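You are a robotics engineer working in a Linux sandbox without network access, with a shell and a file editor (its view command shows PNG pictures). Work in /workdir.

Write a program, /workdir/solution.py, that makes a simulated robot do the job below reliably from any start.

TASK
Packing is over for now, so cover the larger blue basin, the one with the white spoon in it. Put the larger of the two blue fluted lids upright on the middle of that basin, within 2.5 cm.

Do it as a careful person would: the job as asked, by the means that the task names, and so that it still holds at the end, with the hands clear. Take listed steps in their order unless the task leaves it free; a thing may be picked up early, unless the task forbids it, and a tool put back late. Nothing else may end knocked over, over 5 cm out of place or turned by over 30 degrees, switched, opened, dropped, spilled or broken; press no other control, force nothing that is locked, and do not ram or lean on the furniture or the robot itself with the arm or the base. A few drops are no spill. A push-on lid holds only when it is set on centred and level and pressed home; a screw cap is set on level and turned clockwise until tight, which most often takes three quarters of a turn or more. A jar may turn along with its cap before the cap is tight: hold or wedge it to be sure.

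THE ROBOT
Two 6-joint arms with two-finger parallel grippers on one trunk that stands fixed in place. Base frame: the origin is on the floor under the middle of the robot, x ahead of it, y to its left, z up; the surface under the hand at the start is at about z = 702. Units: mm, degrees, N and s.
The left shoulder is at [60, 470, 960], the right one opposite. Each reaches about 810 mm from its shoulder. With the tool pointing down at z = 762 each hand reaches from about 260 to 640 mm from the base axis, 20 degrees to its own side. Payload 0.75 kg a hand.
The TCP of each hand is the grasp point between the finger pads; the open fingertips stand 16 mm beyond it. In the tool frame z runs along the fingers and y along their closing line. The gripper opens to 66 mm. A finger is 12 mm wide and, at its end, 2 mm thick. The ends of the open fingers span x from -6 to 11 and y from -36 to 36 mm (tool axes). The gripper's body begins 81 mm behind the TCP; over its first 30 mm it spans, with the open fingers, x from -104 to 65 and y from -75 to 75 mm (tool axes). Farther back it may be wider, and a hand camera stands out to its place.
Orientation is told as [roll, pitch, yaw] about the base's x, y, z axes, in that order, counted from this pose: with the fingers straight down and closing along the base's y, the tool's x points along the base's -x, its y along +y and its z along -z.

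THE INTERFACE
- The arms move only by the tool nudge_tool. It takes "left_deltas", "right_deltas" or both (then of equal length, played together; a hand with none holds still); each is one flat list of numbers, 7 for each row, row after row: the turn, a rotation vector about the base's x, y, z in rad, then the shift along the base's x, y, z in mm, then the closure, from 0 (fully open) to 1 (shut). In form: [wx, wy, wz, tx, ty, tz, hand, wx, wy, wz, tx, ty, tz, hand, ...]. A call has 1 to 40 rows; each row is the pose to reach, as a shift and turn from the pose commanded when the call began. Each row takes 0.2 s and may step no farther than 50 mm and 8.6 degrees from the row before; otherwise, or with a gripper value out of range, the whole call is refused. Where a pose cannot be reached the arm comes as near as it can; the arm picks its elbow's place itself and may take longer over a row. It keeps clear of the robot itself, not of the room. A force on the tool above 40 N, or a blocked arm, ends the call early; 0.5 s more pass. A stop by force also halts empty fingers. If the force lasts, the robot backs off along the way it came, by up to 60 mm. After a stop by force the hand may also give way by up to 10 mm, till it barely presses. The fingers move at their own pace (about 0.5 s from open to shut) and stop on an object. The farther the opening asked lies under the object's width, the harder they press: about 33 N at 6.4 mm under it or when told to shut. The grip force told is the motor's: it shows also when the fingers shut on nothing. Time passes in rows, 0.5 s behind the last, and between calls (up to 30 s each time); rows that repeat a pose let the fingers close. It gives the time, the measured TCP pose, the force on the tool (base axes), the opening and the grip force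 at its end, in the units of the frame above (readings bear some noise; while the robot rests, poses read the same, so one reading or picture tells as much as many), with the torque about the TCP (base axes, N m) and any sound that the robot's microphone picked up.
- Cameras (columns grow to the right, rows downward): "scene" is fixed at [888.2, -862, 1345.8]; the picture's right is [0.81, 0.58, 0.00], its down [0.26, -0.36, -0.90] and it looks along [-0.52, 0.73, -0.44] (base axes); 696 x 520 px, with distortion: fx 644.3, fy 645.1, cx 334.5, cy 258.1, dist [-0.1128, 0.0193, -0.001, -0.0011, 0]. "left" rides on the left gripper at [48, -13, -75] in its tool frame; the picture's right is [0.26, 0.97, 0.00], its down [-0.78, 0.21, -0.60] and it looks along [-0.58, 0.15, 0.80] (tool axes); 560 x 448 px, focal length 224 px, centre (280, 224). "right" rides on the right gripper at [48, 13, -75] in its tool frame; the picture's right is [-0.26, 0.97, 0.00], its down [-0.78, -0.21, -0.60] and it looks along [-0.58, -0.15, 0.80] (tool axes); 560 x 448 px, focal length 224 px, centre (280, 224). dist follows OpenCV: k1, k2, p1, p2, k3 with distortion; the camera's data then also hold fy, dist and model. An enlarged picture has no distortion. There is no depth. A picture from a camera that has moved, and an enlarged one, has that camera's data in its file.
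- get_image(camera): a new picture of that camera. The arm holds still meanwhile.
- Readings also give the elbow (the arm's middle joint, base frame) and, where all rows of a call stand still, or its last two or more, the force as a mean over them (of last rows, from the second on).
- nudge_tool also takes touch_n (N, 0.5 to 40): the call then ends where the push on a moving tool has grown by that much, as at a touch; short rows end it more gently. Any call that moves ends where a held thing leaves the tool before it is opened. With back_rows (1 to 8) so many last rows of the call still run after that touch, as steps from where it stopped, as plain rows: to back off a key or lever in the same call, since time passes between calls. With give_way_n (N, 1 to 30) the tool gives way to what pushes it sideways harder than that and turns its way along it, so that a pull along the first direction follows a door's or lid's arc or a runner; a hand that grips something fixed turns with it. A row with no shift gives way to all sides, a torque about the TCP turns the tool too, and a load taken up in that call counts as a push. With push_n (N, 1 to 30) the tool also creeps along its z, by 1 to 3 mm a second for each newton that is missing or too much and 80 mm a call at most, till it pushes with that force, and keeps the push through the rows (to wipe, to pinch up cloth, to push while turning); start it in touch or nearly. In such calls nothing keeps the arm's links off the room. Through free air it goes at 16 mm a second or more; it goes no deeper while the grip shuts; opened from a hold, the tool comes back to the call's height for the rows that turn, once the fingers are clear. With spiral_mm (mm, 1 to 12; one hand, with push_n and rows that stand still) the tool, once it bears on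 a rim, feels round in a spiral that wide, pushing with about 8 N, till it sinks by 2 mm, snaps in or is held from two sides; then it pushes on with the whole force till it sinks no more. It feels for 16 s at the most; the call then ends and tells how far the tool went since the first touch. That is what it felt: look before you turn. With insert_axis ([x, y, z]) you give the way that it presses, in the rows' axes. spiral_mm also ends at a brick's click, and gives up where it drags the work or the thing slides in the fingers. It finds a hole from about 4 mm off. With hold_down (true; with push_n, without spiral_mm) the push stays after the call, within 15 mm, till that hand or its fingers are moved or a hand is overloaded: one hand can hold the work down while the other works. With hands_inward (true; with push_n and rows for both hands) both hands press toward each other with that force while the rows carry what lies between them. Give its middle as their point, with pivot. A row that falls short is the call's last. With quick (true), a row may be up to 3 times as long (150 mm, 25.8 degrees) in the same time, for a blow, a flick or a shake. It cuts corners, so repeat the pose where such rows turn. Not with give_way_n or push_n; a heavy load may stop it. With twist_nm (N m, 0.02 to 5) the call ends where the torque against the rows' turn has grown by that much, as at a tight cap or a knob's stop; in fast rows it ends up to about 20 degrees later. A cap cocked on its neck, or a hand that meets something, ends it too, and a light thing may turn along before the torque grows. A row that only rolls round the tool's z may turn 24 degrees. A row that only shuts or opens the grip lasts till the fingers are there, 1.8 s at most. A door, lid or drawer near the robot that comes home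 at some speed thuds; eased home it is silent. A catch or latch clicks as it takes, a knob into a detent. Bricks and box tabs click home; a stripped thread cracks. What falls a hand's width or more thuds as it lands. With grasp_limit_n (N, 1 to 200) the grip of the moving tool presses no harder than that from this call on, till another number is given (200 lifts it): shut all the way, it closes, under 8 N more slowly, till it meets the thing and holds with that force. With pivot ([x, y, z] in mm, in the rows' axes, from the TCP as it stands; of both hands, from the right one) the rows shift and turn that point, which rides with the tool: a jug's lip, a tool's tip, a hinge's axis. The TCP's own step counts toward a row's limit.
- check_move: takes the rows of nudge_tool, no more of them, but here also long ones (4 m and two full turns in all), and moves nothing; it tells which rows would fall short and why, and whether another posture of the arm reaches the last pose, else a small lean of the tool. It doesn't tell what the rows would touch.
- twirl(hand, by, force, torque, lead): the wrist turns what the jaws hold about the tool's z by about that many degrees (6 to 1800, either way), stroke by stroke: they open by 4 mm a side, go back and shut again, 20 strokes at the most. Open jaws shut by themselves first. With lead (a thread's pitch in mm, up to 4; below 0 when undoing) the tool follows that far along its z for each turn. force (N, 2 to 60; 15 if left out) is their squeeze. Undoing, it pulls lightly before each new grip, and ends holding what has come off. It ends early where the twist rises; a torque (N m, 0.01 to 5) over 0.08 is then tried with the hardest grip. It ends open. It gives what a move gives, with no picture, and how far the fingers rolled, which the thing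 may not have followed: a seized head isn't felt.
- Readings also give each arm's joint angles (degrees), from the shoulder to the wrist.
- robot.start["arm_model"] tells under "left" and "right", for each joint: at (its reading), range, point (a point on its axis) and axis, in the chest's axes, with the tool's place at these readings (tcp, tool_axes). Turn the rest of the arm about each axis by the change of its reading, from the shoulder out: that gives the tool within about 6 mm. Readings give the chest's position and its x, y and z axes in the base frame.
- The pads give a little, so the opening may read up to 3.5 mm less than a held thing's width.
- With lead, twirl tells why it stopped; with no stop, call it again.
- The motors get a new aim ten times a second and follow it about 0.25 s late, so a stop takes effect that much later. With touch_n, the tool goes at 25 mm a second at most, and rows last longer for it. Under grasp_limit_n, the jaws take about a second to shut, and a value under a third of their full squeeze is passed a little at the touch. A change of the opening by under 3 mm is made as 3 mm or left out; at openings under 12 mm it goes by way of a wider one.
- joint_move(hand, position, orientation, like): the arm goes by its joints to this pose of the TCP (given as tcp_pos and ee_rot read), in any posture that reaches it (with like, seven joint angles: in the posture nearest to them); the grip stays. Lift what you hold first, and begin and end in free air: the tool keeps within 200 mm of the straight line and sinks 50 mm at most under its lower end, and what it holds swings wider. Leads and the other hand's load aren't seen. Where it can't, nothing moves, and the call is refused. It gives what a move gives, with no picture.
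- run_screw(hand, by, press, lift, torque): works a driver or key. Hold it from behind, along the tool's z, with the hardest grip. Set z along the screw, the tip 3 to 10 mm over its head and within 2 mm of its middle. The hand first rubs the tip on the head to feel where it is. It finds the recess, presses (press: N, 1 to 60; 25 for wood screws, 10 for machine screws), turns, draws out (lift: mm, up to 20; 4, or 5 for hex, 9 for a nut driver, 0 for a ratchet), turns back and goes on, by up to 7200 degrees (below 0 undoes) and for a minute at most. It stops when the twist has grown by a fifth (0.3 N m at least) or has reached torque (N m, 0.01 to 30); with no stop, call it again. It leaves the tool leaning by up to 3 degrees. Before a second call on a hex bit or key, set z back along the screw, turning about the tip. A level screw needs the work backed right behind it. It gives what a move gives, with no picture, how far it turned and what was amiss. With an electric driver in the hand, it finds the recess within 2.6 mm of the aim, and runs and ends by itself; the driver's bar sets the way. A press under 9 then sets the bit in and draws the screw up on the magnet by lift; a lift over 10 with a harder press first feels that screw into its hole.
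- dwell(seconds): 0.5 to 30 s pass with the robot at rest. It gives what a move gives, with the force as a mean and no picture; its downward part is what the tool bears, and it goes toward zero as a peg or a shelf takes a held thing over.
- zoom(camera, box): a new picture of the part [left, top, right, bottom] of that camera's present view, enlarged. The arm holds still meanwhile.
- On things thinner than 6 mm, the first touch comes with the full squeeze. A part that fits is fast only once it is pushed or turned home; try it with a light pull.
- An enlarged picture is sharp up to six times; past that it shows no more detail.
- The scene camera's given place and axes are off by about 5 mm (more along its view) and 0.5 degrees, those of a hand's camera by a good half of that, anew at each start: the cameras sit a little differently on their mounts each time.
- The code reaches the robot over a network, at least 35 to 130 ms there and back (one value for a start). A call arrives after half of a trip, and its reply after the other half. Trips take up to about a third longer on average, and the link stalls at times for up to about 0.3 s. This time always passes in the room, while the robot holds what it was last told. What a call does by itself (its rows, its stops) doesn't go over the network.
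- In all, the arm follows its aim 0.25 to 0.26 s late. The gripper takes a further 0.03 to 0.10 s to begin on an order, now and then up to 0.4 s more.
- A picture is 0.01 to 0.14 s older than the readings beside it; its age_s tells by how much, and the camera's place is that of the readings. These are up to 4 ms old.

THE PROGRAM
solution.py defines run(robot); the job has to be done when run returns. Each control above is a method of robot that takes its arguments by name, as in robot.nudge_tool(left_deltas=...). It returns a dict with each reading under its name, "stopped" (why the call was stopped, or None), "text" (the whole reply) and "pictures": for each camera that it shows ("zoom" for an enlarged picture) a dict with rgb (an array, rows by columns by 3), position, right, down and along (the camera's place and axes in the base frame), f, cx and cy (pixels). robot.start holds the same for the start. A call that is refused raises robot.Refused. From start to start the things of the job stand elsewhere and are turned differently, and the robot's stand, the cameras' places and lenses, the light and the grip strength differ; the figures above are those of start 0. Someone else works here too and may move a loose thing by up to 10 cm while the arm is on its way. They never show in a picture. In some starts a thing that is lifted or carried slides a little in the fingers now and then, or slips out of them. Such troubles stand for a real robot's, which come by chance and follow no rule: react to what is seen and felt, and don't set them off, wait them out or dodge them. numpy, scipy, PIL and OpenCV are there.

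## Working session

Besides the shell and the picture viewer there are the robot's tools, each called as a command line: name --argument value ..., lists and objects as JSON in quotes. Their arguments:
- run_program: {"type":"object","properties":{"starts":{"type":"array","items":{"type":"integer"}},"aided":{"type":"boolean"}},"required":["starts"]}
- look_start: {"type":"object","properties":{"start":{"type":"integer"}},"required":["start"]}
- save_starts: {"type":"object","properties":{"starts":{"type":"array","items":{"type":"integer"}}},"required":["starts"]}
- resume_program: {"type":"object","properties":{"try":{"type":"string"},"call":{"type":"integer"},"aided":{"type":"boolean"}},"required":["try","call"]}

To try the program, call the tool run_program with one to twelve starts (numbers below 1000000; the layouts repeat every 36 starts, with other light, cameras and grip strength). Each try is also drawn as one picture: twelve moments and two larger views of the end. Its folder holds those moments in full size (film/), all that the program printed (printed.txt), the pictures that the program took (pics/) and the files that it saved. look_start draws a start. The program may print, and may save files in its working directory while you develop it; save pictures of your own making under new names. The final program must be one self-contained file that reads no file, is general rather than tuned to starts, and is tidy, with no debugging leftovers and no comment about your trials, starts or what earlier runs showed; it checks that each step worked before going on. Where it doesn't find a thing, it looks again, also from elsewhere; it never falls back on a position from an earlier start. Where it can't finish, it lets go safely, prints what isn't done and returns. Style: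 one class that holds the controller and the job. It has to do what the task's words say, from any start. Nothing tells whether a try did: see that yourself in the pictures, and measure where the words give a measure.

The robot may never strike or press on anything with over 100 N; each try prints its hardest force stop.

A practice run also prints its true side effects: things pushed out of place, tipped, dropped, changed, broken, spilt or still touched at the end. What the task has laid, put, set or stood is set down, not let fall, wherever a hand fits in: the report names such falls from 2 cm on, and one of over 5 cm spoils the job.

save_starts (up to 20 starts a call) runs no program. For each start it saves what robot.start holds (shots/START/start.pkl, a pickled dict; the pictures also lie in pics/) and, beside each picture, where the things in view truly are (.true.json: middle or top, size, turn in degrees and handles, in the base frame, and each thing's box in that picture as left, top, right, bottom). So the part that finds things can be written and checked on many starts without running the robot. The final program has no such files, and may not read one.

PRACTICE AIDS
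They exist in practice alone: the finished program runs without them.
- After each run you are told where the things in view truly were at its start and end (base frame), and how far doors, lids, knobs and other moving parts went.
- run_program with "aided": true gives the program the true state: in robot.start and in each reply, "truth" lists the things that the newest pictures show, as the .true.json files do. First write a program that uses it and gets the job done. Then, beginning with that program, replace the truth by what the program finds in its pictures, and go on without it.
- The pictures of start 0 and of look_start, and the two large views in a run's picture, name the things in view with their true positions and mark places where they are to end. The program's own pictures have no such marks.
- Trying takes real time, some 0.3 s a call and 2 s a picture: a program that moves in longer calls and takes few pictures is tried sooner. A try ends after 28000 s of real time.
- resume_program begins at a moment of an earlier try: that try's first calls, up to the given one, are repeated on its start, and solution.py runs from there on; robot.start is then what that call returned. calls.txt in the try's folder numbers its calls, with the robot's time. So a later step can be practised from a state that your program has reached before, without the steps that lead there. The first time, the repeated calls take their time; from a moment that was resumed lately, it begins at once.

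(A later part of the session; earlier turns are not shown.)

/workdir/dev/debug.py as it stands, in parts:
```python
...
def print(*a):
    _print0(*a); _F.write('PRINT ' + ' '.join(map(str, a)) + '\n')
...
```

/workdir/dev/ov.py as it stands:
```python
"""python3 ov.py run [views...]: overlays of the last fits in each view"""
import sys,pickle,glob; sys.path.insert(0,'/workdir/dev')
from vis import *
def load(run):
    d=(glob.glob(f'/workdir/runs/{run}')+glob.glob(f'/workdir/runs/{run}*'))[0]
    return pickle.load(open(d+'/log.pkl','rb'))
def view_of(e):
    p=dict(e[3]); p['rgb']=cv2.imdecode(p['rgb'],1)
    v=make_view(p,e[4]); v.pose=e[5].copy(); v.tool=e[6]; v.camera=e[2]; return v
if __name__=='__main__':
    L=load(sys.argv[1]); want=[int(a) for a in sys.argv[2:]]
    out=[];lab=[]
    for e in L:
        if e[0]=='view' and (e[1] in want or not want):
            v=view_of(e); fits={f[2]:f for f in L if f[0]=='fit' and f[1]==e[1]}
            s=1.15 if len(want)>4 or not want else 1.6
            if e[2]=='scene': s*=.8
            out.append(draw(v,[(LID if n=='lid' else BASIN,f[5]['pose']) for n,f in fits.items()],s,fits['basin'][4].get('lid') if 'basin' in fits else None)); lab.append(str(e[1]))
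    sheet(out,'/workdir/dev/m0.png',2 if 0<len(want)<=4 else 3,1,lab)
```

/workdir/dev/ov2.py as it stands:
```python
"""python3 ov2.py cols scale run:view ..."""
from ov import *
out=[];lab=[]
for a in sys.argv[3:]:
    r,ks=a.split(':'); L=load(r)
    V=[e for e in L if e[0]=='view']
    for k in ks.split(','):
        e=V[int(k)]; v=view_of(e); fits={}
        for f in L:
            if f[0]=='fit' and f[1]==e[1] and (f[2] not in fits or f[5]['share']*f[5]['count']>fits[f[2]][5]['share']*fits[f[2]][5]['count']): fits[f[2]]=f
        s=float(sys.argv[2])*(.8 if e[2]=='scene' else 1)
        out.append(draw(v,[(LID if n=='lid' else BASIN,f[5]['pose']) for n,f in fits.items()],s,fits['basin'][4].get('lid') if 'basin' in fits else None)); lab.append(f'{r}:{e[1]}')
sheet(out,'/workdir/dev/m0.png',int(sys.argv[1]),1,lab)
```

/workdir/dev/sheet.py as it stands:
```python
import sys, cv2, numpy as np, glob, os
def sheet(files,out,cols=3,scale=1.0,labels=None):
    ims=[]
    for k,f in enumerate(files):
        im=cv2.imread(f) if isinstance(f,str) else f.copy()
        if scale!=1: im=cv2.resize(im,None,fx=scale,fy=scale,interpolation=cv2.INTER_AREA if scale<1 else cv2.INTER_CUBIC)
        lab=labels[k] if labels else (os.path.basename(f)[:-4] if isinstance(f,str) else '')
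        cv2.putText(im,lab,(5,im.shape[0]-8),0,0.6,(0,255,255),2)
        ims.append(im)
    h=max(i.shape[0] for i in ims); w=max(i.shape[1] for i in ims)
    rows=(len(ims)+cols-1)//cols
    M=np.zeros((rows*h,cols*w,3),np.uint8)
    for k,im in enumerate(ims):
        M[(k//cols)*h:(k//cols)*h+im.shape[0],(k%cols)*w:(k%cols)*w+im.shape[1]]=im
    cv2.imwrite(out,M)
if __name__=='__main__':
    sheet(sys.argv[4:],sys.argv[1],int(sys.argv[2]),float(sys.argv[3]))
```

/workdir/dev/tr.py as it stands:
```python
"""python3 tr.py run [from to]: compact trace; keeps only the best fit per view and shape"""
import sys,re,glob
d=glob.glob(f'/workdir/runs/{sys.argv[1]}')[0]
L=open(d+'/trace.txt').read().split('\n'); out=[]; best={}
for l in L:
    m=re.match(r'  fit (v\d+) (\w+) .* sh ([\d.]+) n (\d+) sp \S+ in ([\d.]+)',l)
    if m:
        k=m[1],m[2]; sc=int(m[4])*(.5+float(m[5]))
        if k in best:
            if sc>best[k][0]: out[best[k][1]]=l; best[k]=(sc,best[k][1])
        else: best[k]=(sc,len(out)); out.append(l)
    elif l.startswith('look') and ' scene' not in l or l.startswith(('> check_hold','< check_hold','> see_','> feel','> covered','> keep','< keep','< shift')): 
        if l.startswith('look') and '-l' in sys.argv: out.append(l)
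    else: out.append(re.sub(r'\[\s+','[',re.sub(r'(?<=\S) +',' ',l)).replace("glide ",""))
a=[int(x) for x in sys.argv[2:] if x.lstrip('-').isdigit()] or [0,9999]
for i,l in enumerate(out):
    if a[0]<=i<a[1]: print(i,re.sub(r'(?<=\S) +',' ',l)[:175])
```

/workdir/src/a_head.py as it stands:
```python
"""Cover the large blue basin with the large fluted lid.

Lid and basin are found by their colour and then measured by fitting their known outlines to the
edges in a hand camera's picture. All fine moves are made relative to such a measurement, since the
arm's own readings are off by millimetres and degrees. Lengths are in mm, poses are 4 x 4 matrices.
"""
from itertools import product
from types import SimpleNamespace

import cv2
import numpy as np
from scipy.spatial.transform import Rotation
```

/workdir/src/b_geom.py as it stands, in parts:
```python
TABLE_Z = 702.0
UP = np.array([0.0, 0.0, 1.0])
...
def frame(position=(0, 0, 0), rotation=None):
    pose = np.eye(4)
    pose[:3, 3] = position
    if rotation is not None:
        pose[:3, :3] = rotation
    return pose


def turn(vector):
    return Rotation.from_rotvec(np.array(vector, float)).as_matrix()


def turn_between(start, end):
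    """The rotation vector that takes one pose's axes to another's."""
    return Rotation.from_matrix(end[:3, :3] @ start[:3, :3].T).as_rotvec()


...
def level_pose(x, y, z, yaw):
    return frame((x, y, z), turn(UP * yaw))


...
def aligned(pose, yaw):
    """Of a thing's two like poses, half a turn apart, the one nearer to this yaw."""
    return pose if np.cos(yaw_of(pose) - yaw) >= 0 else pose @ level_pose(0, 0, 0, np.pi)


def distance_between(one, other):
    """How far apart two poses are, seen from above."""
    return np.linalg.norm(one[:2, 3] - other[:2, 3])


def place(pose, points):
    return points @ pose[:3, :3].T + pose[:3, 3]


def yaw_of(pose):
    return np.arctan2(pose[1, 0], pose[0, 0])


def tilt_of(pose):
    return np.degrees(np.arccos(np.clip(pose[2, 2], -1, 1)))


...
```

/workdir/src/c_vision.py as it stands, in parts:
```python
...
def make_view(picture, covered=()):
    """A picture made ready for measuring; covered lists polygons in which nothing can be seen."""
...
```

```bash
cd /workdir && for r in 7 11 14 18 20 31; do echo "=== $r"; grep -E "^(TRUE|DROP|PRINT|PLAN)" runs/009_start$r/trace.txt | cut -c1-150 | head -40; done
```

```text
=== 7
TRUE f:[424.0, 198.0, 726.0] y-90.0 t0 s:[440.0, -18.0, 743.0] y-90.0 t0
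PLAN left yaw -60 lean 21 end [439.5 -21.  783.3] yaw -1.6 tilt [-0. -0.]
DROP -43 95 2 38
TRUE f:[388.0, 129.0, 767.0] y-82.0 t36 s:[440.0, -18.0, 743.0] y-90.0 t0
PLAN left yaw -60 lean 21 end [438.3 -22.8 783.4] yaw -2.0 tilt [-0.  0.]
PRINT Starting afresh, since things are no longer where they were.
PLAN left yaw -60 lean 21 end [439.  -22.9 783.6] yaw -2.0 tilt [-0.  0.]
PRINT Starting afresh, since things are no longer where they were.
PLAN left yaw -60 lean 21 end [437.9 -24.  783.8] yaw -1.8 tilt [ 0. -0.]
PRINT Starting afresh, since things are no longer where they were.
PLAN left yaw -60 lean 21 end [439.  -23.3 783.8] yaw -2.1 tilt [-0.  0.]
PRINT Starting afresh, since things are no longer where they were.
PLAN left yaw -60 lean 21 end [438.7 -23.4 783.9] yaw -2.1 tilt [0. 0.]
PRINT Starting afresh, since things are no longer where they were.
PLAN left yaw -60 lean 21 end [439.  -23.4 783.8] yaw -2.1 tilt [-0.  0.]
PRINT Starting afresh, since things are no longer where they were.
PLAN left yaw -60 lean 21 end [438.6 -23.9 784.1] yaw -2.0 tilt [ 0. -0.]
PRINT Starting afresh, since things are no longer where they were.
PLAN left yaw -60 lean 21 end [438.6 -23.4 783.8] yaw -2.0 tilt [-0.  0.]
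PRINT Starting afresh, since things are no longer where they were.
PLAN left yaw -60 lean 21 end [438.5 -23.2 783.8] yaw -2.0 tilt [-0. -0.]
PRINT Starting afresh, since things are no longer where they were.
PLAN left yaw -60 lean 21 end [438.8 -23.3 783.7] yaw -2.1 tilt [0. 0.]
PRINT Starting afresh, since things are no longer where they were.
PLAN left yaw -60 lean 21 end [438.7 -23.6 783.9] yaw -2.1 tilt [0. 0.]
PRINT Starting afresh, since things are no longer where they were.
PLAN left yaw -60 lean 21 end [438.7 -23.4 783.9] yaw -2.0 tilt [ 0. -0.]
PRINT Starting afresh, since things are no longer where they were.
PRINT Not done: the large lid is not on the middle of the large basin (things are no longer where they were).
=== 11
TRUE f:[305.0, -81.0, 726.0] y-90.0 t0 s:[390.0, -321.0, 743.0] y-90.0 t0
PLAN right yaw 60 lean 0 end [ 384.6 -320.7  787.9] yaw -0.1 tilt [ 0. -0.]
DROP -21 104 2 38
TRUE f:[367.0, -185.0, 773.0] y-86.0 t43 s:[390.0, -321.0, 743.0] y-90.0 t0
PLAN right yaw 60 lean 21 end [ 382.3 -310.7  783.7] yaw -1.3 tilt [-0.  0.]
TRUE f:[390.0, -312.0, 806.0] y-91.0 t3 s:[392.0, -324.0, 743.0] y-91.0 t0
PLAN right yaw 60 lean 0 end [ 387.8 -324.9  787.9] yaw -0.9 tilt [ 0. -0.]
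TRUE f:[396.0, -322.0, 808.0] y-90.0 t1 s:[391.0, -324.0, 743.0] y-91.0 t0
PRINT Done: the large lid lies on the middle of the large basin.
PLAN right yaw 60 lean 0 end [ 386.2 -324.5  788.1] yaw -0.6 tilt [0. 0.]
DROP -6 22 -2 38
TRUE f:[387.0, -303.0, 809.0] y-91.0 t0 s:[391.0, -324.0, 743.0] y-91.0 t0
PLAN right yaw 60 lean 0 end [ 409.7 -323.1  793.6] yaw -1.9 tilt [0. 0.]
TRUE f:[403.0, -322.0, 809.0] y-91.0 t1 s:[391.0, -324.0, 743.0] y-90.0 t0
PLAN right yaw 60 lean 0 end [ 387.1 -325.1  788.3] yaw -0.6 tilt [-0. -0.]
TRUE f:[392.0, -324.0, 802.0] y-90.0 t0 s:[392.0, -323.0, 743.0] y-90.0 t0
PRINT Done: the large lid lies on the middle of the large basin.
PLAN right yaw 60 lean 0 end [ 388.2 -324.   788.1] yaw -0.4 tilt [-0.  0.]
DROP -17 96 1 38
TRUE f:[385.0, -188.0, 776.0] y-90.0 t47 s:[392.0, -324.0, 743.0] y-90.0 t0
PLAN left yaw -60 lean 14 end [317.  -99.2 702. ] yaw -2.2 tilt [0. 0.]
PRINT Starting afresh, since things are no longer where they were.
PLAN left yaw -60 lean 21 end [ 317.  -116.9  702. ] yaw -0.5 tilt [0. 0.]
PRINT Starting afresh, since things are no longer where they were.
PLAN left yaw -60 lean 14 end [ 317.  -102.1  702. ] yaw -1.9 tilt [0. 0.]
PRINT Starting afresh, since things are no longer where they were.
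PLAN left yaw -60 lean 21 end [ 317.  -118.1  702. ] yaw -0.4 tilt [0. 0.]
PRINT Starting afresh, since things are no longer where they were.
PLAN left yaw -60 lean 21 end [ 317.  -117.9  702. ] yaw -0.5 tilt [0. 0.]
PRINT Starting afresh, since things are no longer where they were.
PLAN left yaw -60 lean 14 end [ 317. -101.  702.] yaw -2.0 tilt [0. 0.]
PRINT Starting afresh, since things are no longer where they were.
PLAN left yaw -60 lean 21 end [ 317.  -118.5  702. ] yaw -0.3 tilt [0. 0.]
PRINT Starting afresh, since things are no longer where they were.
PLAN left yaw -60 lean 14 end [ 317.  -101.2  702. ] yaw -2.0 tilt [0. 0.]
PRINT Starting afresh, since things are no longer where they were.
PLAN left yaw -60 lean 21 end [ 317. -119.  702.] yaw -0.3 tilt [0. 0.]
PRINT Starting afresh, since things are no longer where they were.
PLAN left yaw -60 lean 14 end [ 317.  -100.4  702. ] yaw -2.0 tilt [0. 0.]
PRINT Starting afresh, since things are no longer where they were.
=== 14
TRUE f:[363.0, 284.0, 726.0] y-90.0 t0 s:[390.0, 79.0, 743.0] y-90.0 t0
PLAN left yaw -60 lean 7 end [383.3  74.1 785.5] yaw 1.1 tilt [-0.  0.]
DROP 1 10 3 38
TRUE f:[391.0, 96.0, 806.0] y-93.0 t3 s:[390.0, 79.0, 743.0] y-90.0 t0
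PLAN left yaw -60 lean 7 end [382.9  75.  786.4] yaw 1.2 tilt [-0.  0.]
TRUE f:[397.0, 80.0, 810.0] y-91.0 t0 s:[391.0, 80.0, 743.0] y-91.0 t0
PRINT Done: the large lid lies on the middle of the large basin.
PLAN left yaw -60 lean 7 end [387.1  76.3 787.3] yaw 0.5 tilt [ 0. -0.]
DROP 2 56 2 38
TRUE f:[394.0, 129.0, 808.0] y-91.0 t5 s:[391.0, 80.0, 743.0] y-91.0 t0
PLAN left yaw -60 lean 7 end [384.8  75.  786.7] yaw 1.0 tilt [-0.  0.]
TRUE f:[394.0, 72.0, 807.0] y-90.0 t3 s:[393.0, 79.0, 743.0] y-91.0 t0
PRINT Done: the large lid lies on the middle of the large basin.
PLAN left yaw -60 lean 7 end [388.2  75.2 787.3] yaw 0.1 tilt [-0.  0.]
DROP -38 107 -2 38
TRUE f:[351.0, 236.0, 767.0] y-86.0 t35 s:[394.0, 77.0, 743.0] y-91.0 t0
PLAN left yaw -60 lean 7 end [390.2  73.7 786.2] yaw 1.5 tilt [ 0. -0.]
PRINT Starting afresh, since things are no longer where they were.
PLAN left yaw -60 lean 7 end [391.7  70.4 787.9] yaw 1.5 tilt [ 0. -0.]
PRINT Starting afresh, since things are no longer where they were.
PLAN left yaw -60 lean 7 end [391.4  71.2 786.9] yaw 1.5 tilt [ 0. -0.]
TRUE f:[368.0, 287.0, 726.0] y-88.0 t0 s:[394.0, 77.0, 743.0] y-91.0 t0
PRINT Starting afresh, since the lid is no longer where it was.
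PLAN left yaw -60 lean 7 end [390.3  73.9 785.3] yaw 0.3 tilt [-0.  0.]
PRINT Starting afresh, since the basin was lost from sight.
TRUE f:[367.0, 324.0, 726.0] y-88.0 t0 s:[394.0, 77.0, 743.0] y-91.0 t0
PLAN left yaw -60 lean 7 end [386.9  72.1 786.3] yaw 1.0 tilt [0. 0.]
PRINT Starting afresh, since the basin was lost from sight.
TRUE f:[368.0, 322.0, 726.0] y-87.0 t0 s:[394.0, 77.0, 743.0] y-91.0 t0
PLAN left yaw -60 lean 7 end [389.5  73.6 786.3] yaw 0.9 tilt [-0. -0.]
TRUE f:[397.0, 76.0, 802.0] y-91.0 t0 s:[395.0, 77.0, 743.0] y-91.0 t0
PRINT Done: the large lid lies on the middle of the large basin.
=== 18
TRUE f:[372.0, 320.0, 726.0] y-90.0 t0 s:[390.0, 105.0, 743.0] y-90.0 t0
PLAN left yaw -60 lean 0 end [388.7 115.5 794.3] yaw -0.5 tilt [0. 0.]
DROP 7 84 4 38
TRUE f:[399.0, 192.0, 809.0] y-86.0 t0 s:[390.0, 105.0, 743.0] y-90.0 t0
PLAN left yaw -60 lean 0 end [385.  113.8 794.6] yaw -0.4 tilt [-0.  0.]
TRUE f:[386.0, 102.0, 809.0] y-89.0 t3 s:[390.0, 105.0, 743.0] y-90.0 t0
PRINT Done: the large lid lies on the middle of the large basin.
PLAN left yaw -60 lean 0 end [390.2 116.2 794.6] yaw -0.1 tilt [0. 0.]
DROP -1 20 -3 38
TRUE f:[391.0, 113.0, 809.0] y-94.0 t3 s:[385.0, 103.0, 743.0] y-90.0 t0
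PRINT Done: the large lid lies on the middle of the large basin.
PLAN left yaw -60 lean 0 end [384.4 113.8 794.4] yaw -0.3 tilt [ 0. -0.]
DROP -4 42 -4 38
TRUE f:[384.0, 147.0, 809.0] y-93.0 t0 s:[386.0, 103.0, 743.0] y-90.0 t0
PLAN left yaw -60 lean 0 end [382.6 110.3 794.7] yaw -0.3 tilt [ 0. -0.]
TRUE f:[384.0, 101.0, 809.0] y-86.0 t0 s:[386.0, 103.0, 743.0] y-90.0 t0
PRINT Done: the large lid lies on the middle of the large basin.
=== 20
TRUE f:[427.0, -81.0, 726.0] y-90.0 t0 s:[440.0, -305.0, 743.0] y-90.0 t0
PLAN right yaw 60 lean 7 end [ 438.5 -304.3  785.5] yaw 0.8 tilt [-0. -0.]
PRINT setup the right arm was stopped: stopped in row 11 (right hand): the held thing left the tool; the commanded pose is now the measured one
TRUE f:[433.0, -132.0, 726.0] y-87.0 t0 s:[440.0, -305.0, 743.0] y-90.0 t0
PLAN right yaw 60 lean 0 end [ 438.1 -303.5  785.6] yaw 0.6 tilt [-0.  0.]
PRINT Starting afresh, since the right arm was stopped: stopped in row 7 (right hand): the held thing left the tool; the commanded pose is now the mea
TRUE f:[431.0, -105.0, 726.0] y-87.0 t0 s:[440.0, -305.0, 743.0] y-90.0 t0
PLAN right yaw 60 lean 0 end [ 438.8 -303.7  785.5] yaw 0.6 tilt [-0.  0.]
TRUE f:[439.0, -307.0, 807.0] y-92.0 t3 s:[440.0, -305.0, 743.0] y-90.0 t0
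PRINT Done: the large lid lies on the middle of the large basin.
PLAN right yaw 60 lean 0 end [ 439.5 -303.3  785.9] yaw 0.6 tilt [ 0. -0.]
DROP 0 14 3 38
TRUE f:[437.0, -289.0, 809.0] y-85.0 t0 s:[439.0, -305.0, 743.0] y-90.0 t0
PLAN right yaw 60 lean 0 end [ 440.  -303.5  786.1] yaw 0.5 tilt [-0.  0.]
TRUE f:[439.0, -305.0, 809.0] y-93.0 t1 s:[439.0, -305.0, 743.0] y-90.0 t0
PRINT Done: the large lid lies on the middle of the large basin.
PLAN right yaw 60 lean 0 end [ 440.3 -303.6  785.7] yaw 0.6 tilt [0. 0.]
DROP 3 70 1 38
TRUE f:[443.0, -233.0, 809.0] y-91.0 t0 s:[439.0, -305.0, 743.0] y-90.0 t0
PLAN right yaw 60 lean 0 end [ 442.8 -304.5  786.9] yaw 0.3 tilt [ 0. -0.]
TRUE f:[442.0, -298.0, 809.0] y-94.0 t1 s:[439.0, -305.0, 743.0] y-90.0 t0
PRINT Done: the large lid lies on the middle of the large basin.
PLAN right yaw 60 lean 0 end [ 440.8 -303.4  786.1] yaw 0.6 tilt [-0.  0.]
DROP -24 65 0 38
TRUE f:[419.0, -240.0, 809.0] y-92.0 t0 s:[440.0, -305.0, 743.0] y-90.0 t0
PLAN right yaw 60 lean 0 end [ 436.9 -305.2  785.6] yaw 0.8 tilt [ 0. -0.]
TRUE f:[445.0, -300.0, 809.0] y-93.0 t2 s:[440.0, -305.0, 743.0] y-90.0 t0
PRINT Done: the large lid lies on the middle of the large basin.
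=== 31
TRUE f:[364.0, -67.0, 726.0] y-90.0 t0 s:[390.0, -293.0, 743.0] y-90.0 t0
PLAN right yaw 60 lean 0 end [ 385.1 -288.2  789.3] yaw -0.5 tilt [ 0. -0.]
TRUE f:[377.0, 16.0, 726.0] y-86.0 t0 s:[390.0, -293.0, 743.0] y-90.0 t0
PRINT setup the lid is no longer where it was
PLAN right yaw 60 lean 7 end [ 385.7 -288.1  790.6] yaw -0.5 tilt [-0. -0.]
TRUE f:[389.0, -290.0, 809.0] y-94.0 t0 s:[390.0, -293.0, 743.0] y-90.0 t0
PLAN right yaw -0 lean 0 end [ 387.2 -288.7  790.1] yaw -0.5 tilt [0. 0.]
PRINT Starting afresh, since things are no longer where they were.
PRINT Done: the large lid lies on the middle of the large basin.
PLAN right yaw 60 lean 0 end [ 390.5 -290.8  789.1] yaw -0.4 tilt [-0. -0.]
PRINT setup things are no longer where they were
PRINT Done: the large lid lies on the middle of the large basin.
PLAN right yaw 60 lean 0 end [ 387.9 -288.9  790.2] yaw -0.5 tilt [0. 0.]
DROP -7 37 4 38
TRUE f:[384.0, -260.0, 809.0] y-86.0 t0 s:[390.0, -293.0, 743.0] y-90.0 t0
PRINT Starting afresh, since neither hand can carry the lid from where it lies.
PLAN right yaw 60 lean 0 end [ 395.5 -302.9  782.4] yaw 0.0 tilt [-0. -0.]
TRUE f:[401.0, -287.0, 809.0] y-92.0 t0 s:[391.0, -293.0, 743.0] y-90.0 t0
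PLAN right yaw 60 lean 7 end [ 387.4 -287.2  790.3] yaw 0.0 tilt [ 0. -0.]
PRINT Starting afresh, since things are no longer where they were.
PLAN right yaw 60 lean 0 end [ 386.2 -289.2  790.2] yaw 0.0 tilt [-0.  0.]
PRINT Starting afresh, since things are no longer where they were.
PLAN right yaw 180 lean 0 end [ 386.5 -288.8  790.6] yaw 180.0 tilt [-0. -0.]
PRINT Starting afresh, since things are no longer where they were.
PLAN right yaw -120 lean 0 end [ 390.9 -294.8  790. ] yaw -179.5 tilt [ 0. -0.]
PRINT Starting afresh, since things are no longer where they were.
PLAN right yaw -120 lean 0 end [ 386.4 -288.2  790.1] yaw -179.9 tilt [0. 0.]
TRUE f:[390.0, -292.0, 807.0] y-91.0 t2 s:[391.0, -292.0, 743.0] y-90.0 t0
PLAN right yaw -120 lean 0 end [ 388.  -288.8  790.1] yaw 179.9 tilt [0. 0.]
TRUE f:[393.0, -288.0, 810.0] y-89.0 t0 s:[391.0, -292.0, 743.0] y-90.0 t0
PRINT Starting afresh, since neither hand can carry the lid from where it lies.
PRINT Done: the large lid lies on the middle of the large basin.
PLAN right yaw -120 lean 0 end [ 392.8 -288.5  790.4] yaw -180.0 tilt [-0. -0.]
PRINT setup things are no longer where they were
PRINT Done: the large lid lies on the middle of the large basin.
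PLAN right yaw -120 lean 0 end [ 390.  -289.1  790.8] yaw 179.6 tilt [-0. -0.]
DROP -11 32 3 38
TRUE f:[382.0, -262.0, 809.0] y-86.0 t0 s:[391.0, -292.0, 743.0] y-90.0 t0
PLAN right yaw -120 lean 0 end [ 413.7 -284.6  797.6] yaw 178.0 tilt [-0.  0.]
PRINT Starting afresh, since the fingers don't hold the knob.
```

```bash
cd /workdir && cat dev/vis.py | head -60; python3 - <<'P'
import sys; sys.path.insert(0,'dev')
from ov import *
L=load('009_start7')
V=[e for e in L if e[0]=='view']
print(len(V)); print(V[20][7])
P
```

```text
import pickle, json, sys, time
sys.path.insert(0,'/workdir/dev')
exec(open('/workdir/src/a_head.py').read()+open('/workdir/src/b_geom.py').read()+open('/workdir/src/c_vision.py').read())
from sheet import sheet
np.set_printoptions(precision=1,suppress=True,linewidth=200)
def truth(i):
    th={}
    for c in ['scene','left','right']:
        for t in json.load(open(f'/workdir/shots/{i}/pics/000_{c}.true.json'))['things']: th.setdefault(t['name'],t)
    return th
def fingers(c,opening=66):
    if c not in('left','right'): return ()
    P=FINGERS_OPEN if opening>55 else FINGERS_SHUT
    return [[(x if c=='left' else 559-x,y) for x,y in p] for p in P]
def draw(view,items,s=2,lid=None):
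    im=cv2.resize(np.clip(view.rgb[:,:,::-1]*(0.75+0.35*view.clear[...,None]),0,255).astype('u1'),None,fx=s,fy=s,interpolation=cv2.INTER_CUBIC)
    for shape,pose in items:
        P,D,o=visible_edges(view,shape,pose,lid)
        for u,k in zip(project(view,P),o):
            cv2.circle(im,tuple(int(round(a*16)) for a in (u+.5)*s-.5),14,((0,255,255) if shape is LID else (0,0,255)) if k else (255,0,255),-1,cv2.LINE_AA,4)
    return im
71
{'large fluted lid': {'name': 'large fluted lid', 'centre': [388.0, 129.0, 767.0], 'size': [156.0, 232.0, 48.0], 'yaw': -82.0, 'tilt': 36, 'foot_top_z': [702.0, 833.0], 'handles': [[387.0, 139.0, 781.0]]}, 'large serving basin': {'name': 'large serving basin', 'centre': [440.0, -18.0, 743.0], 'size': [191.0, 291.0, 83.0], 'yaw': -90.0, 'tilt': 0, 'foot_top_z': [702.0, 785.0]}}
```

```bash
cd /workdir && python3 dev/tr.py 009_start7 -l | sed -n '/DROP/,$p' | head -50; echo; python3 dev/tr.py 009_start14 -l | grep -n "DROP -38"
```

```text
58 DROP -43 95 2 38
59     left to [390.1 87.2 903.4] way [-5.3 9.5 27.9] err [-1.2 2.7 -2.8] [0.3 0.1 0. ] F [9.4, -12.0, -5.5] op 37.8 
60     left to [378.9 107.3 972.3] way [-12.6 22.7 65. ] err [-1.2 0.4 1.7] [-0.2 0.1 0. ] F [0.7, 1.0, -10.0] op 65.8 
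61 > find ['basin', '', '']
62     left to [340. 440. 1030.] way [-40.1 333.1 59.4] err [0.9 0.8 -9.2] [0.4 0.8 0.1] F [0.9, -0.6, -9.1] op 65.8 
63     right to [419.7 -71.1 1007.3] way [82.3 369.5 -32. ] err [-2. -0.4 14. ] [1.1 -1. -0.1] F [-17.6, -18.8, -8.4] op 66.0 
64 TRUE f:[388.0, 129.0, 767.0] y-82.0 t36 s:[440.0, -18.0, 743.0] y-90.0 t0
65 look v17 right t 72.0
66   fit v17 basin [451.1 -5.7 711.4] yaw -5.6 tilt [ 1.5 -2.4] d 22.2 sh 0.85 n 127 sp 0.4 in 0.82
67 < see_basin [439.4 -13.1 708.8] yaw -5.5 tilt [0. -0.] op 65.8 66.0
68 < find [439.4 -13.1 708.8] yaw -5.5 tilt [0. -0.] op 65.8 66.0
69 > find ['lid', '', '']
70     right to [340. -440. 1030.] way [-81.7 -369.3 36.7] err [-0.9 -0.9 -11.4] [-0.2 1.1 -0.5] F [13.9, 1.9, 3.6] op 66.0 
71     left to [396.4 75.9 1012. ] way [56.8 -363.6 -30.4] err [-0.6 0.4 13.6] [-1.2 -1.1 0.1] F [-18.4, 21.1, -9.7] op 65.8 
72 look v18 left t 83.8
73   fit v18 lid [390.1 107.2 745. ] yaw 6.1 tilt [-36.6 -2.8] d 13.9 sh 0.82 n 95 sp 0.6 in 0.45
74   fit v18 basin [434.2 -27.4 700. ] yaw -1.8 tilt [-0.7 0.6] d 17.6 sh 0.65 n 91 sp 1.4 in 0.74
75 < see_lid None op 65.8 66.0
76 look v19 scene t 83.8
77 look v20 left t 83.8
78 look v21 right t 83.8
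79     left to [408. 97. 1012.] way [11. 21.5 13.6] err [-0.7 1.2 -0.6] [-0.2 0.4 0.2] F [20.7, -22.6, 6.7] op 65.8 
80 look v22 left t 93.4
81   fit v22 lid [390.3 108.2 745.7] yaw 6.2 tilt [-36.5 -2.7] d 7.3 sh 0.80 n 86 sp 0.8 in 0.49
82   fit v22 basin [434.5 -25.7 701.1] yaw -2.0 tilt [-0.5 0.7] d 15.5 sh 0.69 n 111 sp 0.7 in 0.77
83 < see_lid [393.5 110.7 745.6] yaw 6.2 tilt [-36. -3.3] op 65.8 66.0
84 < find [393.5 110.7 745.6] yaw 6.2 tilt [-36. -3.3] op 65.8 66.0
85 < covered op 65.8 66.0
86 > shift_lid []
87 PLAN left yaw -60 lean 21 end [438.3 -22.8 783.4] yaw -2.0 tilt [-0. 0.]
88     right to [350. -302.8 1070. ] way [10.6 137.1 27.8] err [-3.2 1. 2.8] [-0.2 -0.7 0.6] F [-0.5, -0.3, 4.2] op 66.0 
89 look v23 right t 102.9
90   fit v23 basin [435.7 -40.8 690.5] yaw -6.0 tilt [-2.1 3.7] d 12.0 sh 0.78 n 148 sp 1.4 in 0.73
91 > pick ['left', '']
92     left to [329.4 321.9 917.9] way [-79.3 225. -96.1] err [1.6 0.1 -9. ] [0.8 -0. -0.7] F [1.9, -2.1, 6.8] op 65.8 
93 look v24 left t 107.9
94   fit v24 lid [396.8 111.1 725.9] yaw 4.2 tilt [-9.9 0.7] d 24.1 sh 0.60 n 51 sp 1.4 in 0.29
95   fit v24 basin [446.1 -16.6 699.5] yaw -1.0 tilt [ 0.8 -1.3] d 10.0 sh 0.76 n 152 sp 1.6 in 0.27
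96 < see_lid None op 65.8 66.0
97 PRINT Starting afresh, since things are no longer where they were.
98 > find ['basin', '', '']
99     left to [340. 440. 1030.] way [12.2 118.2 103.1] err [0.5 0.3 2.2] [0. -0.3 0.6] F [-11.4, 2.2, -7.4] op 65.8 
100     right to [418.2 -72.8 1007.3] way [66.1 230.1 -58.1] err [0.8 -0.3 7.7] [1. -0.2 -1. ] F [-15.8, -18.2, -8.0] op 66.0 
101 look v25 right t 118.7
102   fit v25 basin [438.1 -11.9 709.5] yaw -5.4 tilt [0.3 0.2] d 14.2 sh 0.87 n 128 sp 0.4 in 0.77
103 < see_basin [439. -13.3 709.3] yaw -5.4 tilt [0. 0.] op 65.8 66.0
104 < find [439. -13.3 709.3] yaw -5.4 tilt [0. 0.] op 65.8 66.0
105 > find ['lid', '', '']
106     right to [340. -440. 1030.] way [-77.4 -367.5 30.4] err [1.2 -0.1 -11.4] [-0.1 1. 0. ] F [6.7, 1.7, 0.0] op 66.0 
107     left to [393.5 110.7 1012. ] way [53. -328.7 -17.3] err [-0.8 -0.4 9.1] [-0.4 -0.5 -0.3] F [-15.8, 17.9, -7.1] op 65.8 

332:331 DROP -38 107 -2 38
```

```bash
cd /workdir && python3 dev/tr.py 009_start14 -l | sed -n '332,470p' | grep -v "^[0-9]*     \(left\|right\) to" | cut -c1-130; cd dev; python3 ov2.py 2 1.4 009_start7:17,18,23,24
```

```text
331 DROP -38 107 -2 38
334 > find ['basin', '', '']
336 TRUE f:[351.0, 236.0, 767.0] y-86.0 t35 s:[394.0, 77.0, 743.0] y-91.0 t0
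337 look v68 left t 291.1
338   fit v68 basin [390.3 74.1 704.1] yaw 0.5 tilt [ 0.1 -0.2] d 8.8 sh 0.90 n 129 sp 0.5 in 0.99
339 < see_basin [389.2 73.4 704.1] yaw 0.5 tilt [0. -0.] op 65.9 65.9
340 < find [389.2 73.4 704.1] yaw 0.5 tilt [0. -0.] op 65.9 65.9
341 > find ['lid', '', '']
343 look v69 left t 293.9
344   fit v69 lid [348.7 216.7 748.7] yaw 6.0 tilt [-34.2 -3.7] d 6.1 sh 0.76 n 87 sp 0.6 in 0.60
345   fit v69 basin [395. 74.5 703.5] yaw 1.5 tilt [ 0.1 -0.9] d 6.0 sh 0.70 n 101 sp 1.2 in 0.88
346 < see_lid [344.5 216. 748.8] yaw 6.0 tilt [-34.3 -2.9] op 65.9 65.9
347 < find [344.5 216. 748.8] yaw 6.0 tilt [-34.3 -2.9] op 65.9 65.9
348 < covered op 65.9 65.9
349 > shift_lid []
350 PLAN left yaw -60 lean 7 end [390.2 73.7 786.2] yaw 1.5 tilt [0. -0.]
352 look v70 right t 303.4
353   fit v70 basin [393.9 60.1 688.4] yaw 5.8 tilt [1.8 3.8] d 20.6 sh 0.54 n 100 sp 1.9 in 0.24
354 > pick ['left', '']
356 look v71 left t 307.7
357   fit v71 lid [381.2 241. 747.1] yaw 7.5 tilt [-27.4 -4.2] d 48.8 sh 0.75 n 122 sp 0.8 in 0.48
358 < see_lid [397.5 253.4 720.7] yaw 4.9 tilt [-0. 0.] op 65.9 65.9
359 PRINT Starting afresh, since things are no longer where they were.
360 > find ['basin', '', '']
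363 look v72 left t 318.2
364   fit v72 basin [406.4 91.6 705.7] yaw 0.7 tilt [ 3.5 -3.2] d 24.3 sh 0.89 n 125 sp 0.5 in 1.00
365 < see_basin [389.8 73.5 704.9] yaw 0.8 tilt [0. -0.] op 65.9 65.9
366 < find [389.8 73.5 704.9] yaw 0.8 tilt [0. -0.] op 65.9 65.9
367 > find ['lid', '', '']
369 look v73 left t 321.6
370   fit v73 lid [350.5 217.2 748.5] yaw 6.2 tilt [-34.4 -4.3] d 16.2 sh 0.71 n 90 sp 0.6 in 0.66
371   fit v73 basin [397.2 75.1 703.7] yaw 1.5 tilt [ 0.8 -1. ] d 7.6 sh 0.69 n 104 sp 1.2 in 0.83
372 < see_lid [345.8 213.2 748.4] yaw 6.2 tilt [-35.3 -3.4] op 65.9 65.9
373 < find [345.8 213.2 748.4] yaw 6.2 tilt [-35.3 -3.4] op 65.9 65.9
374 < covered op 65.9 65.9
375 > shift_lid []
376 PLAN left yaw -60 lean 7 end [391.7 70.4 787.9] yaw 1.5 tilt [0. -0.]
378 look v74 right t 330.2
379   fit v74 basin [393.8 59.6 687. ] yaw 6.8 tilt [1.6 4.9] d 23.6 sh 0.64 n 121 sp 1.8 in 0.28
380 > pick ['left', '']
382 look v75 left t 334.2
383   fit v75 lid [379.9 236.3 743.8] yaw 9.0 tilt [-27.2 -7.3] d 44.9 sh 0.82 n 132 sp 0.7 in 0.52
384 < see_lid [397.5 252.3 721. ] yaw 4.8 tilt [-0. 0.] op 65.9 65.9
385 PRINT Starting afresh, since things are no longer where they were.
386 > find ['basin', '', '']
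389 look v76 left t 344.7
390   fit v76 basin [406.2 89.7 705.7] yaw 0.8 tilt [ 3.3 -3.4] d 9.4 sh 0.91 n 127 sp 0.5 in 0.96
391 < see_basin [388.6 72.8 704.8] yaw 0.9 tilt [0. -0.] op 65.9 65.9
392 < find [388.6 72.8 704.8] yaw 0.9 tilt [0. -0.] op 65.9 65.9
393 > find ['lid', '', '']
395 look v77 left t 348.1
396   fit v77 lid [352.6 214.9 738.9] yaw 7.4 tilt [-34.3 -5.9] d 8.9 sh 0.77 n 98 sp 1.3 in 0.67
397   fit v77 basin [396.1 74.1 703.4] yaw 1.5 tilt [ 0.5 -0.9] d 7.8 sh 0.70 n 107 sp 1.1 in 0.86
398 < see_lid [348.4 212.2 738.9] yaw 7.4 tilt [-34.8 -5.1] op 65.9 65.9
399 < find [348.4 212.2 738.9] yaw 7.4 tilt [-34.8 -5.1] op 65.9 65.9
400 < covered op 65.9 65.9
401 > shift_lid []
402 PLAN left yaw -60 lean 7 end [391.4 71.2 786.9] yaw 1.5 tilt [0. -0.]
404 look v78 right t 356.9
405   fit v78 basin [396. 68. 686.1] yaw 5.3 tilt [4.7 3.1] d 30.6 sh 0.54 n 100 sp 1.9 in 0.24
406 > pick ['left', '']
408 look v79 left t 361.1
409   fit v79 lid [379.6 239.8 746.2] yaw 8.9 tilt [-31.4 -7.4] d 9.7 sh 0.74 n 118 sp 0.6 in 0.84
410   fit v79 basin [433.8 104.1 697.7] yaw 4.1 tilt [ 2.5 -2. ] d 18.3 sh 0.71 n 134 sp 1.2 in 0.77
411 < see_lid [372.1 230.7 750.5] yaw 9.0 tilt [-33.9 -5.5] op 65.9 65.9
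412 > close_in ['left', 'lid', '', '', '']
414 TRUE f:[368.0, 287.0, 726.0] y-88.0 t0 s:[394.0, 77.0, 743.0] y-91.0 t0
415 look v80 left t 369.5
416 PRINT Starting afresh, since the lid is no longer where it was.
417 > find ['basin', '', '']
421 look v81 left t 381.6
422   fit v81 basin [375.6 57.1 706.2] yaw 0.2 tilt [-3.3 2.9] d 7.5 sh 0.99 n 132 sp 0.6 in 0.97
423 < see_basin [390.3 73.9 702.3] yaw 0.3 tilt [-0. 0.] op 65.9 65.9
424 < find [390.3 73.9 702.3] yaw 0.3 tilt [-0. 0.] op 65.9 65.9
425 > find ['lid', '', '']
427 look v82 left t 384.9
428   fit v82 lid [366.2 283. 702.5] yaw 3.9 tilt [ 0.4 -0.7] d 3.9 sh 0.99 n 132 sp 0.6 in 0.80
429 < see_lid [362.3 281. 702.3] yaw 3.9 tilt [0. -0.] op 65.9 65.9
430 < find [362.3 281. 702.3] yaw 3.9 tilt [0. -0.] op 65.9 65.9
431 < covered op 65.9 65.9
432 > shift_lid []
433 PLAN left yaw -60 lean 7 end [390.3 73.9 785.3] yaw 0.3 tilt [-0. 0.]
436 look v83 left t 393.2
437   fit v83 basin [383.5 72.4 705.4] yaw 0.4 tilt [-0.2 1. ] d 7.7 sh 1.00 n 154 sp 0.7 in 1.00
438 < see_basin [389.7 73.9 705.5] yaw 0.4 tilt [-0. 0.] op 65.9 65.9
439 > close_in ['left', 'basin', '', '', '']
441 look v84 left t 396.9
442   fit v84 basin [391.3 73.8 704.6] yaw 1.8 tilt [ 0. -0.] d 1.9 sh 0.99 n 118 sp 0.4 in 0.83
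443 < close_in [391.2 73.6 704.6] yaw 1.8 tilt [0. -0.] op 65.9 65.9
444 look v85 right t 396.9
445 > pick ['left', '']
447 look v86 left t 401.5
448   fit v86 lid [376.1 284.9 704.5] yaw 4.6 tilt [ 0.6 -1.9] d 14.6 sh 1.00 n 154 sp 0.5 in 0.87
449 < see_lid [366.4 281.8 703.9] yaw 4.7 tilt [0. -0.] op 65.9 65.9
450 > close_in ['left', 'lid', '', '', '']
452 look v87 left t 405.2
453   fit v87 lid [368.4 286.2 703.2] yaw 5.8 tilt [ 0.6 -0.1] d 5.0 sh 0.97 n 127 sp 0.2 in 0.78
455 look v88 left t 407.9
456   fit v88 lid [369.4 287.3 703. ] yaw 6.3 tilt [ 0.6 -0.1] d 3.1 sh 1.00 n 55 sp 0.3 in 0.64
458 look v89 left t 410.0
459   fit v89 lid [369. 287. 702.8] yaw 6.5 tilt [ 0.2 -0.2] d 0.9 sh 0.96 n 44 sp 0.2 in 0.41
460 < close_in [368.7 286.7 702.8] yaw 6.5 tilt [0. -0.] op 65.9 65.9
463       creep [370.1 285. 756.7] F [-4.3, 4.2, 7.4]
464       creep [370.3 284.1 755.5] F [-1.2, 1.5, 9.9]
465       creep [370.4 284.1 755.3] F [-3.5, 2.6, 13.5]
467 < feel_down True op 65.9 65.9
468 look v90 left t 419.9
469   fit v90 lid [368.1 285.4 703.5] yaw 6.4 tilt [-0.6 -0.6] d 0.9 sh 0.87 n 33 sp 0.3 in 0.46
```

View /workdir/dev/m0.png

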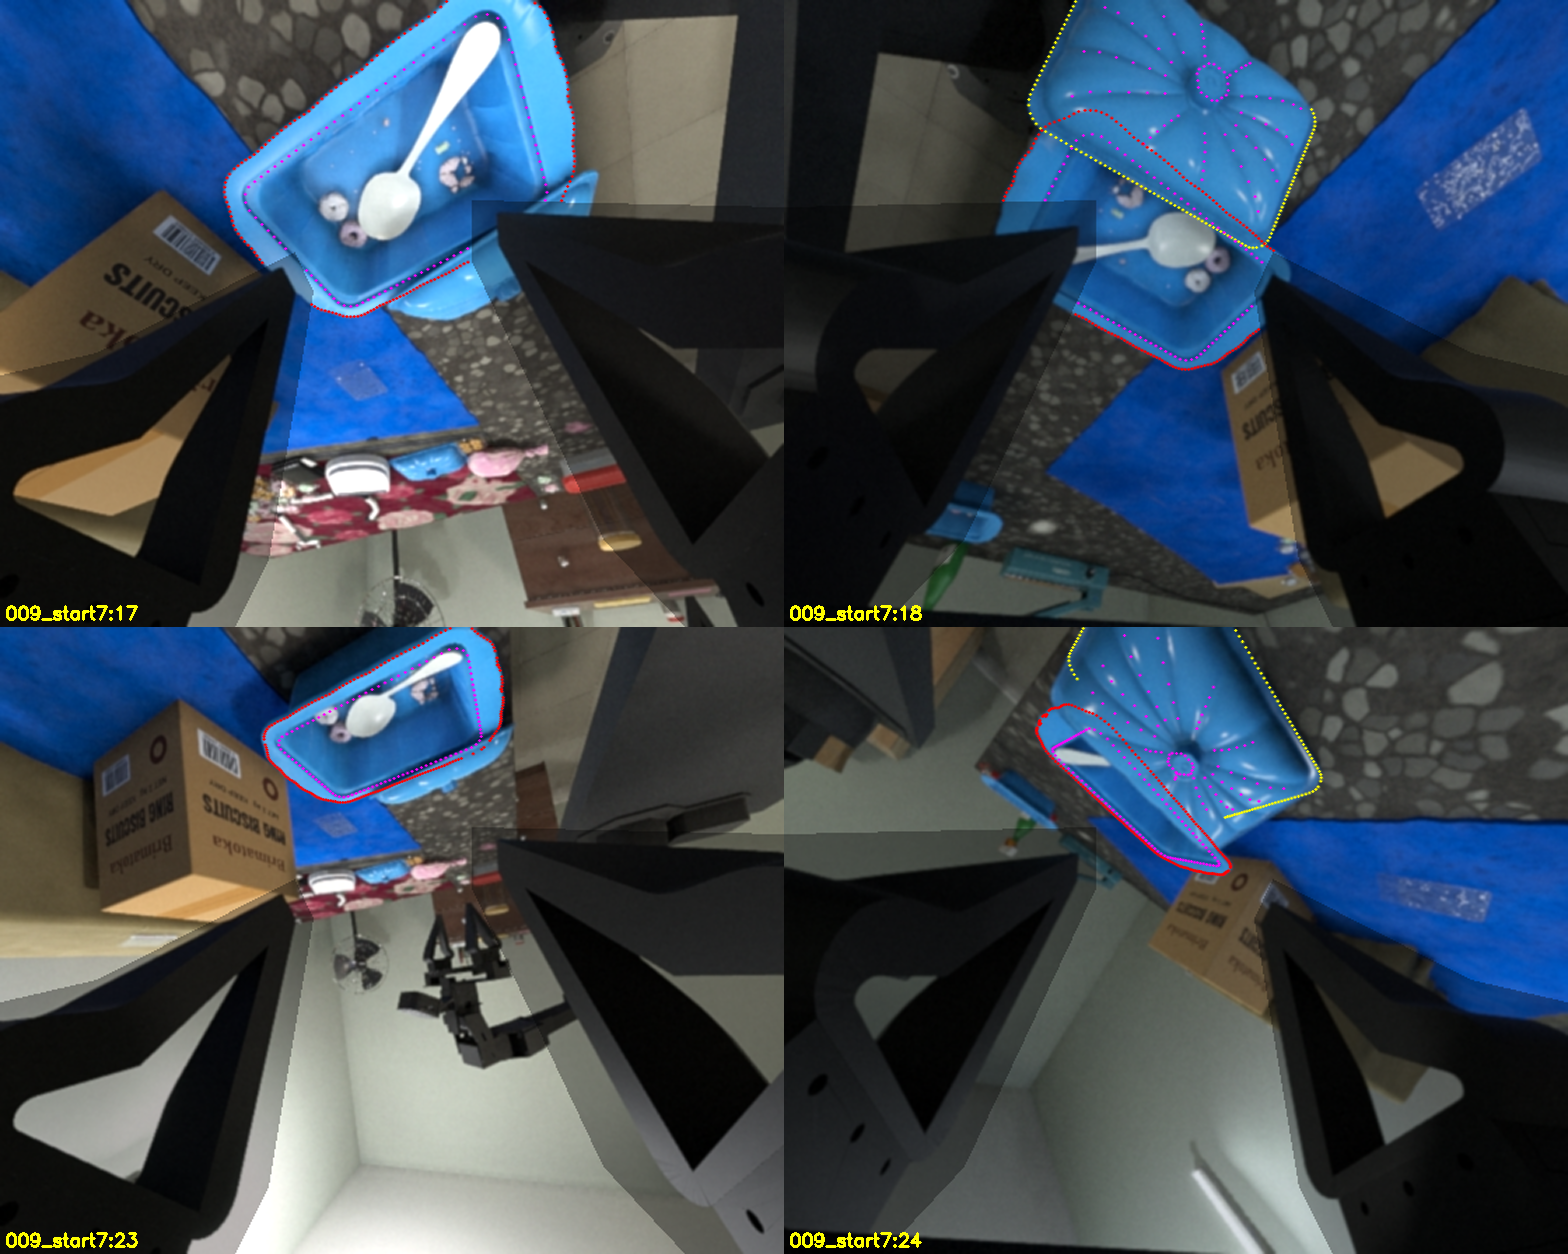

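```bash
cd /workdir && cat > dev/bench.py <<'P'
"""benchmark set: open-finger hand views made inside see_lid / see_basin, with truth"""
from ov import *
import re,os
def true_lid(t):
    c=np.array(t['centre']); h=np.array(t['handles'][0]); tl=np.radians(t['tilt'])
    d=(h-c)[:2]; d=d/np.linalg.norm(d) if np.linalg.norm(d)>0 else np.array([0,1.])
    if t['tilt']<8: tl=0
    yaw=np.radians(t['yaw']+90)
    if t['tilt']>=8: 
        n=np.array([-np.sin(yaw),np.cos(yaw)]); d=n*np.sign(n@d) if abs(n@d)>.9 else d
    R=turn(np.cross(UP,np.r_[d,0])*tl)@turn(UP*yaw)
    return frame(c-24*R[:,2],R)
def true_basin(t): return level_pose(*t['centre'][:2],TABLE_Z,np.radians(t['yaw']+90))
def items(runs):
    out=[]
    for r in runs:
        L=load(r); V=[e for e in L if e[0]=='view']; txt=open(f'/workdir/runs/{r}/trace.txt').read()
        last={}
        for e in V:
            last.update(e[7] if len(e)>7 else {}); 
        for kind,k in re.findall(r'> see_(lid|basin) .*\n(?:TRUE.*\n)?look v(\d+)',txt):
            e=V[int(k)]
            tr=dict(e[7])
            for j in range(int(k),-1,-1):
                for n,t in V[j][7].items(): tr.setdefault(n,t)
            if 'large fluted lid' not in e[7] and kind=='lid': 
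                absent=True
            else: absent=False
            if len(tr)<2: continue
            out.append(dict(run=r,k=int(k),kind=kind,e=e,lid=true_lid(tr['large fluted lid']),basin=true_basin(tr['large serving basin']),absent=absent))
    return out
def raw_view(e):
    p=dict(e[3]); p['rgb']=cv2.imdecode(p['rgb'],1)
    v=make_view(p,e[4]); v.tool=e[6]; v.camera=e[2]; return v
def state(it):
    l,b=it['lid'],it['basin']
    if tilt_of(l)>8: return 'lean'
    if l[2,3]<720: return 'table'
    return 'seat' if distance_between(l,b)<14 else 'offset'
def knob(p): return place(p,np.array([0,0,40.]))
def lid_err(p,t):
    a=aligned(p,yaw_of(t)); return np.linalg.norm(knob(a)-knob(t)),np.degrees(np.linalg.norm(turn_between(a,t)))
if __name__=='__main__':
    runs=sorted(os.path.basename(d) for d in glob.glob('/workdir/runs/0*') if int(os.path.basename(d)[:3])>=8 and os.path.exists(d+'/log.pkl'))
    I=items(runs); keep=[]; seen=[]
    for it in I:
        key=(it['run'],it['kind'],it['e'][2],it['lid'][:3,3].round().tolist()); cam=np.array(it['e'][3]['position'])
        if any(k==key and np.linalg.norm(c-cam)<12 for k,c in seen): continue
        seen.append((key,cam)); keep.append(it)
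    pickle.dump(keep,open('/workdir/dev/bench.pkl','wb'))
    from collections import Counter
    print(len(I),len(keep),Counter((i['kind'],state(i),i['absent']) for i in keep))
P
cd dev && python3 bench.py
```

```text
Traceback (most recent call last):
  File "/workdir/dev/bench.py", line 45, in <module>
    I=items(runs); keep=[]; seen=[]
  File "/workdir/dev/bench.py", line 23, in items
    tr=dict(e[7])
            ~^^^
IndexError: tuple index out of range
```

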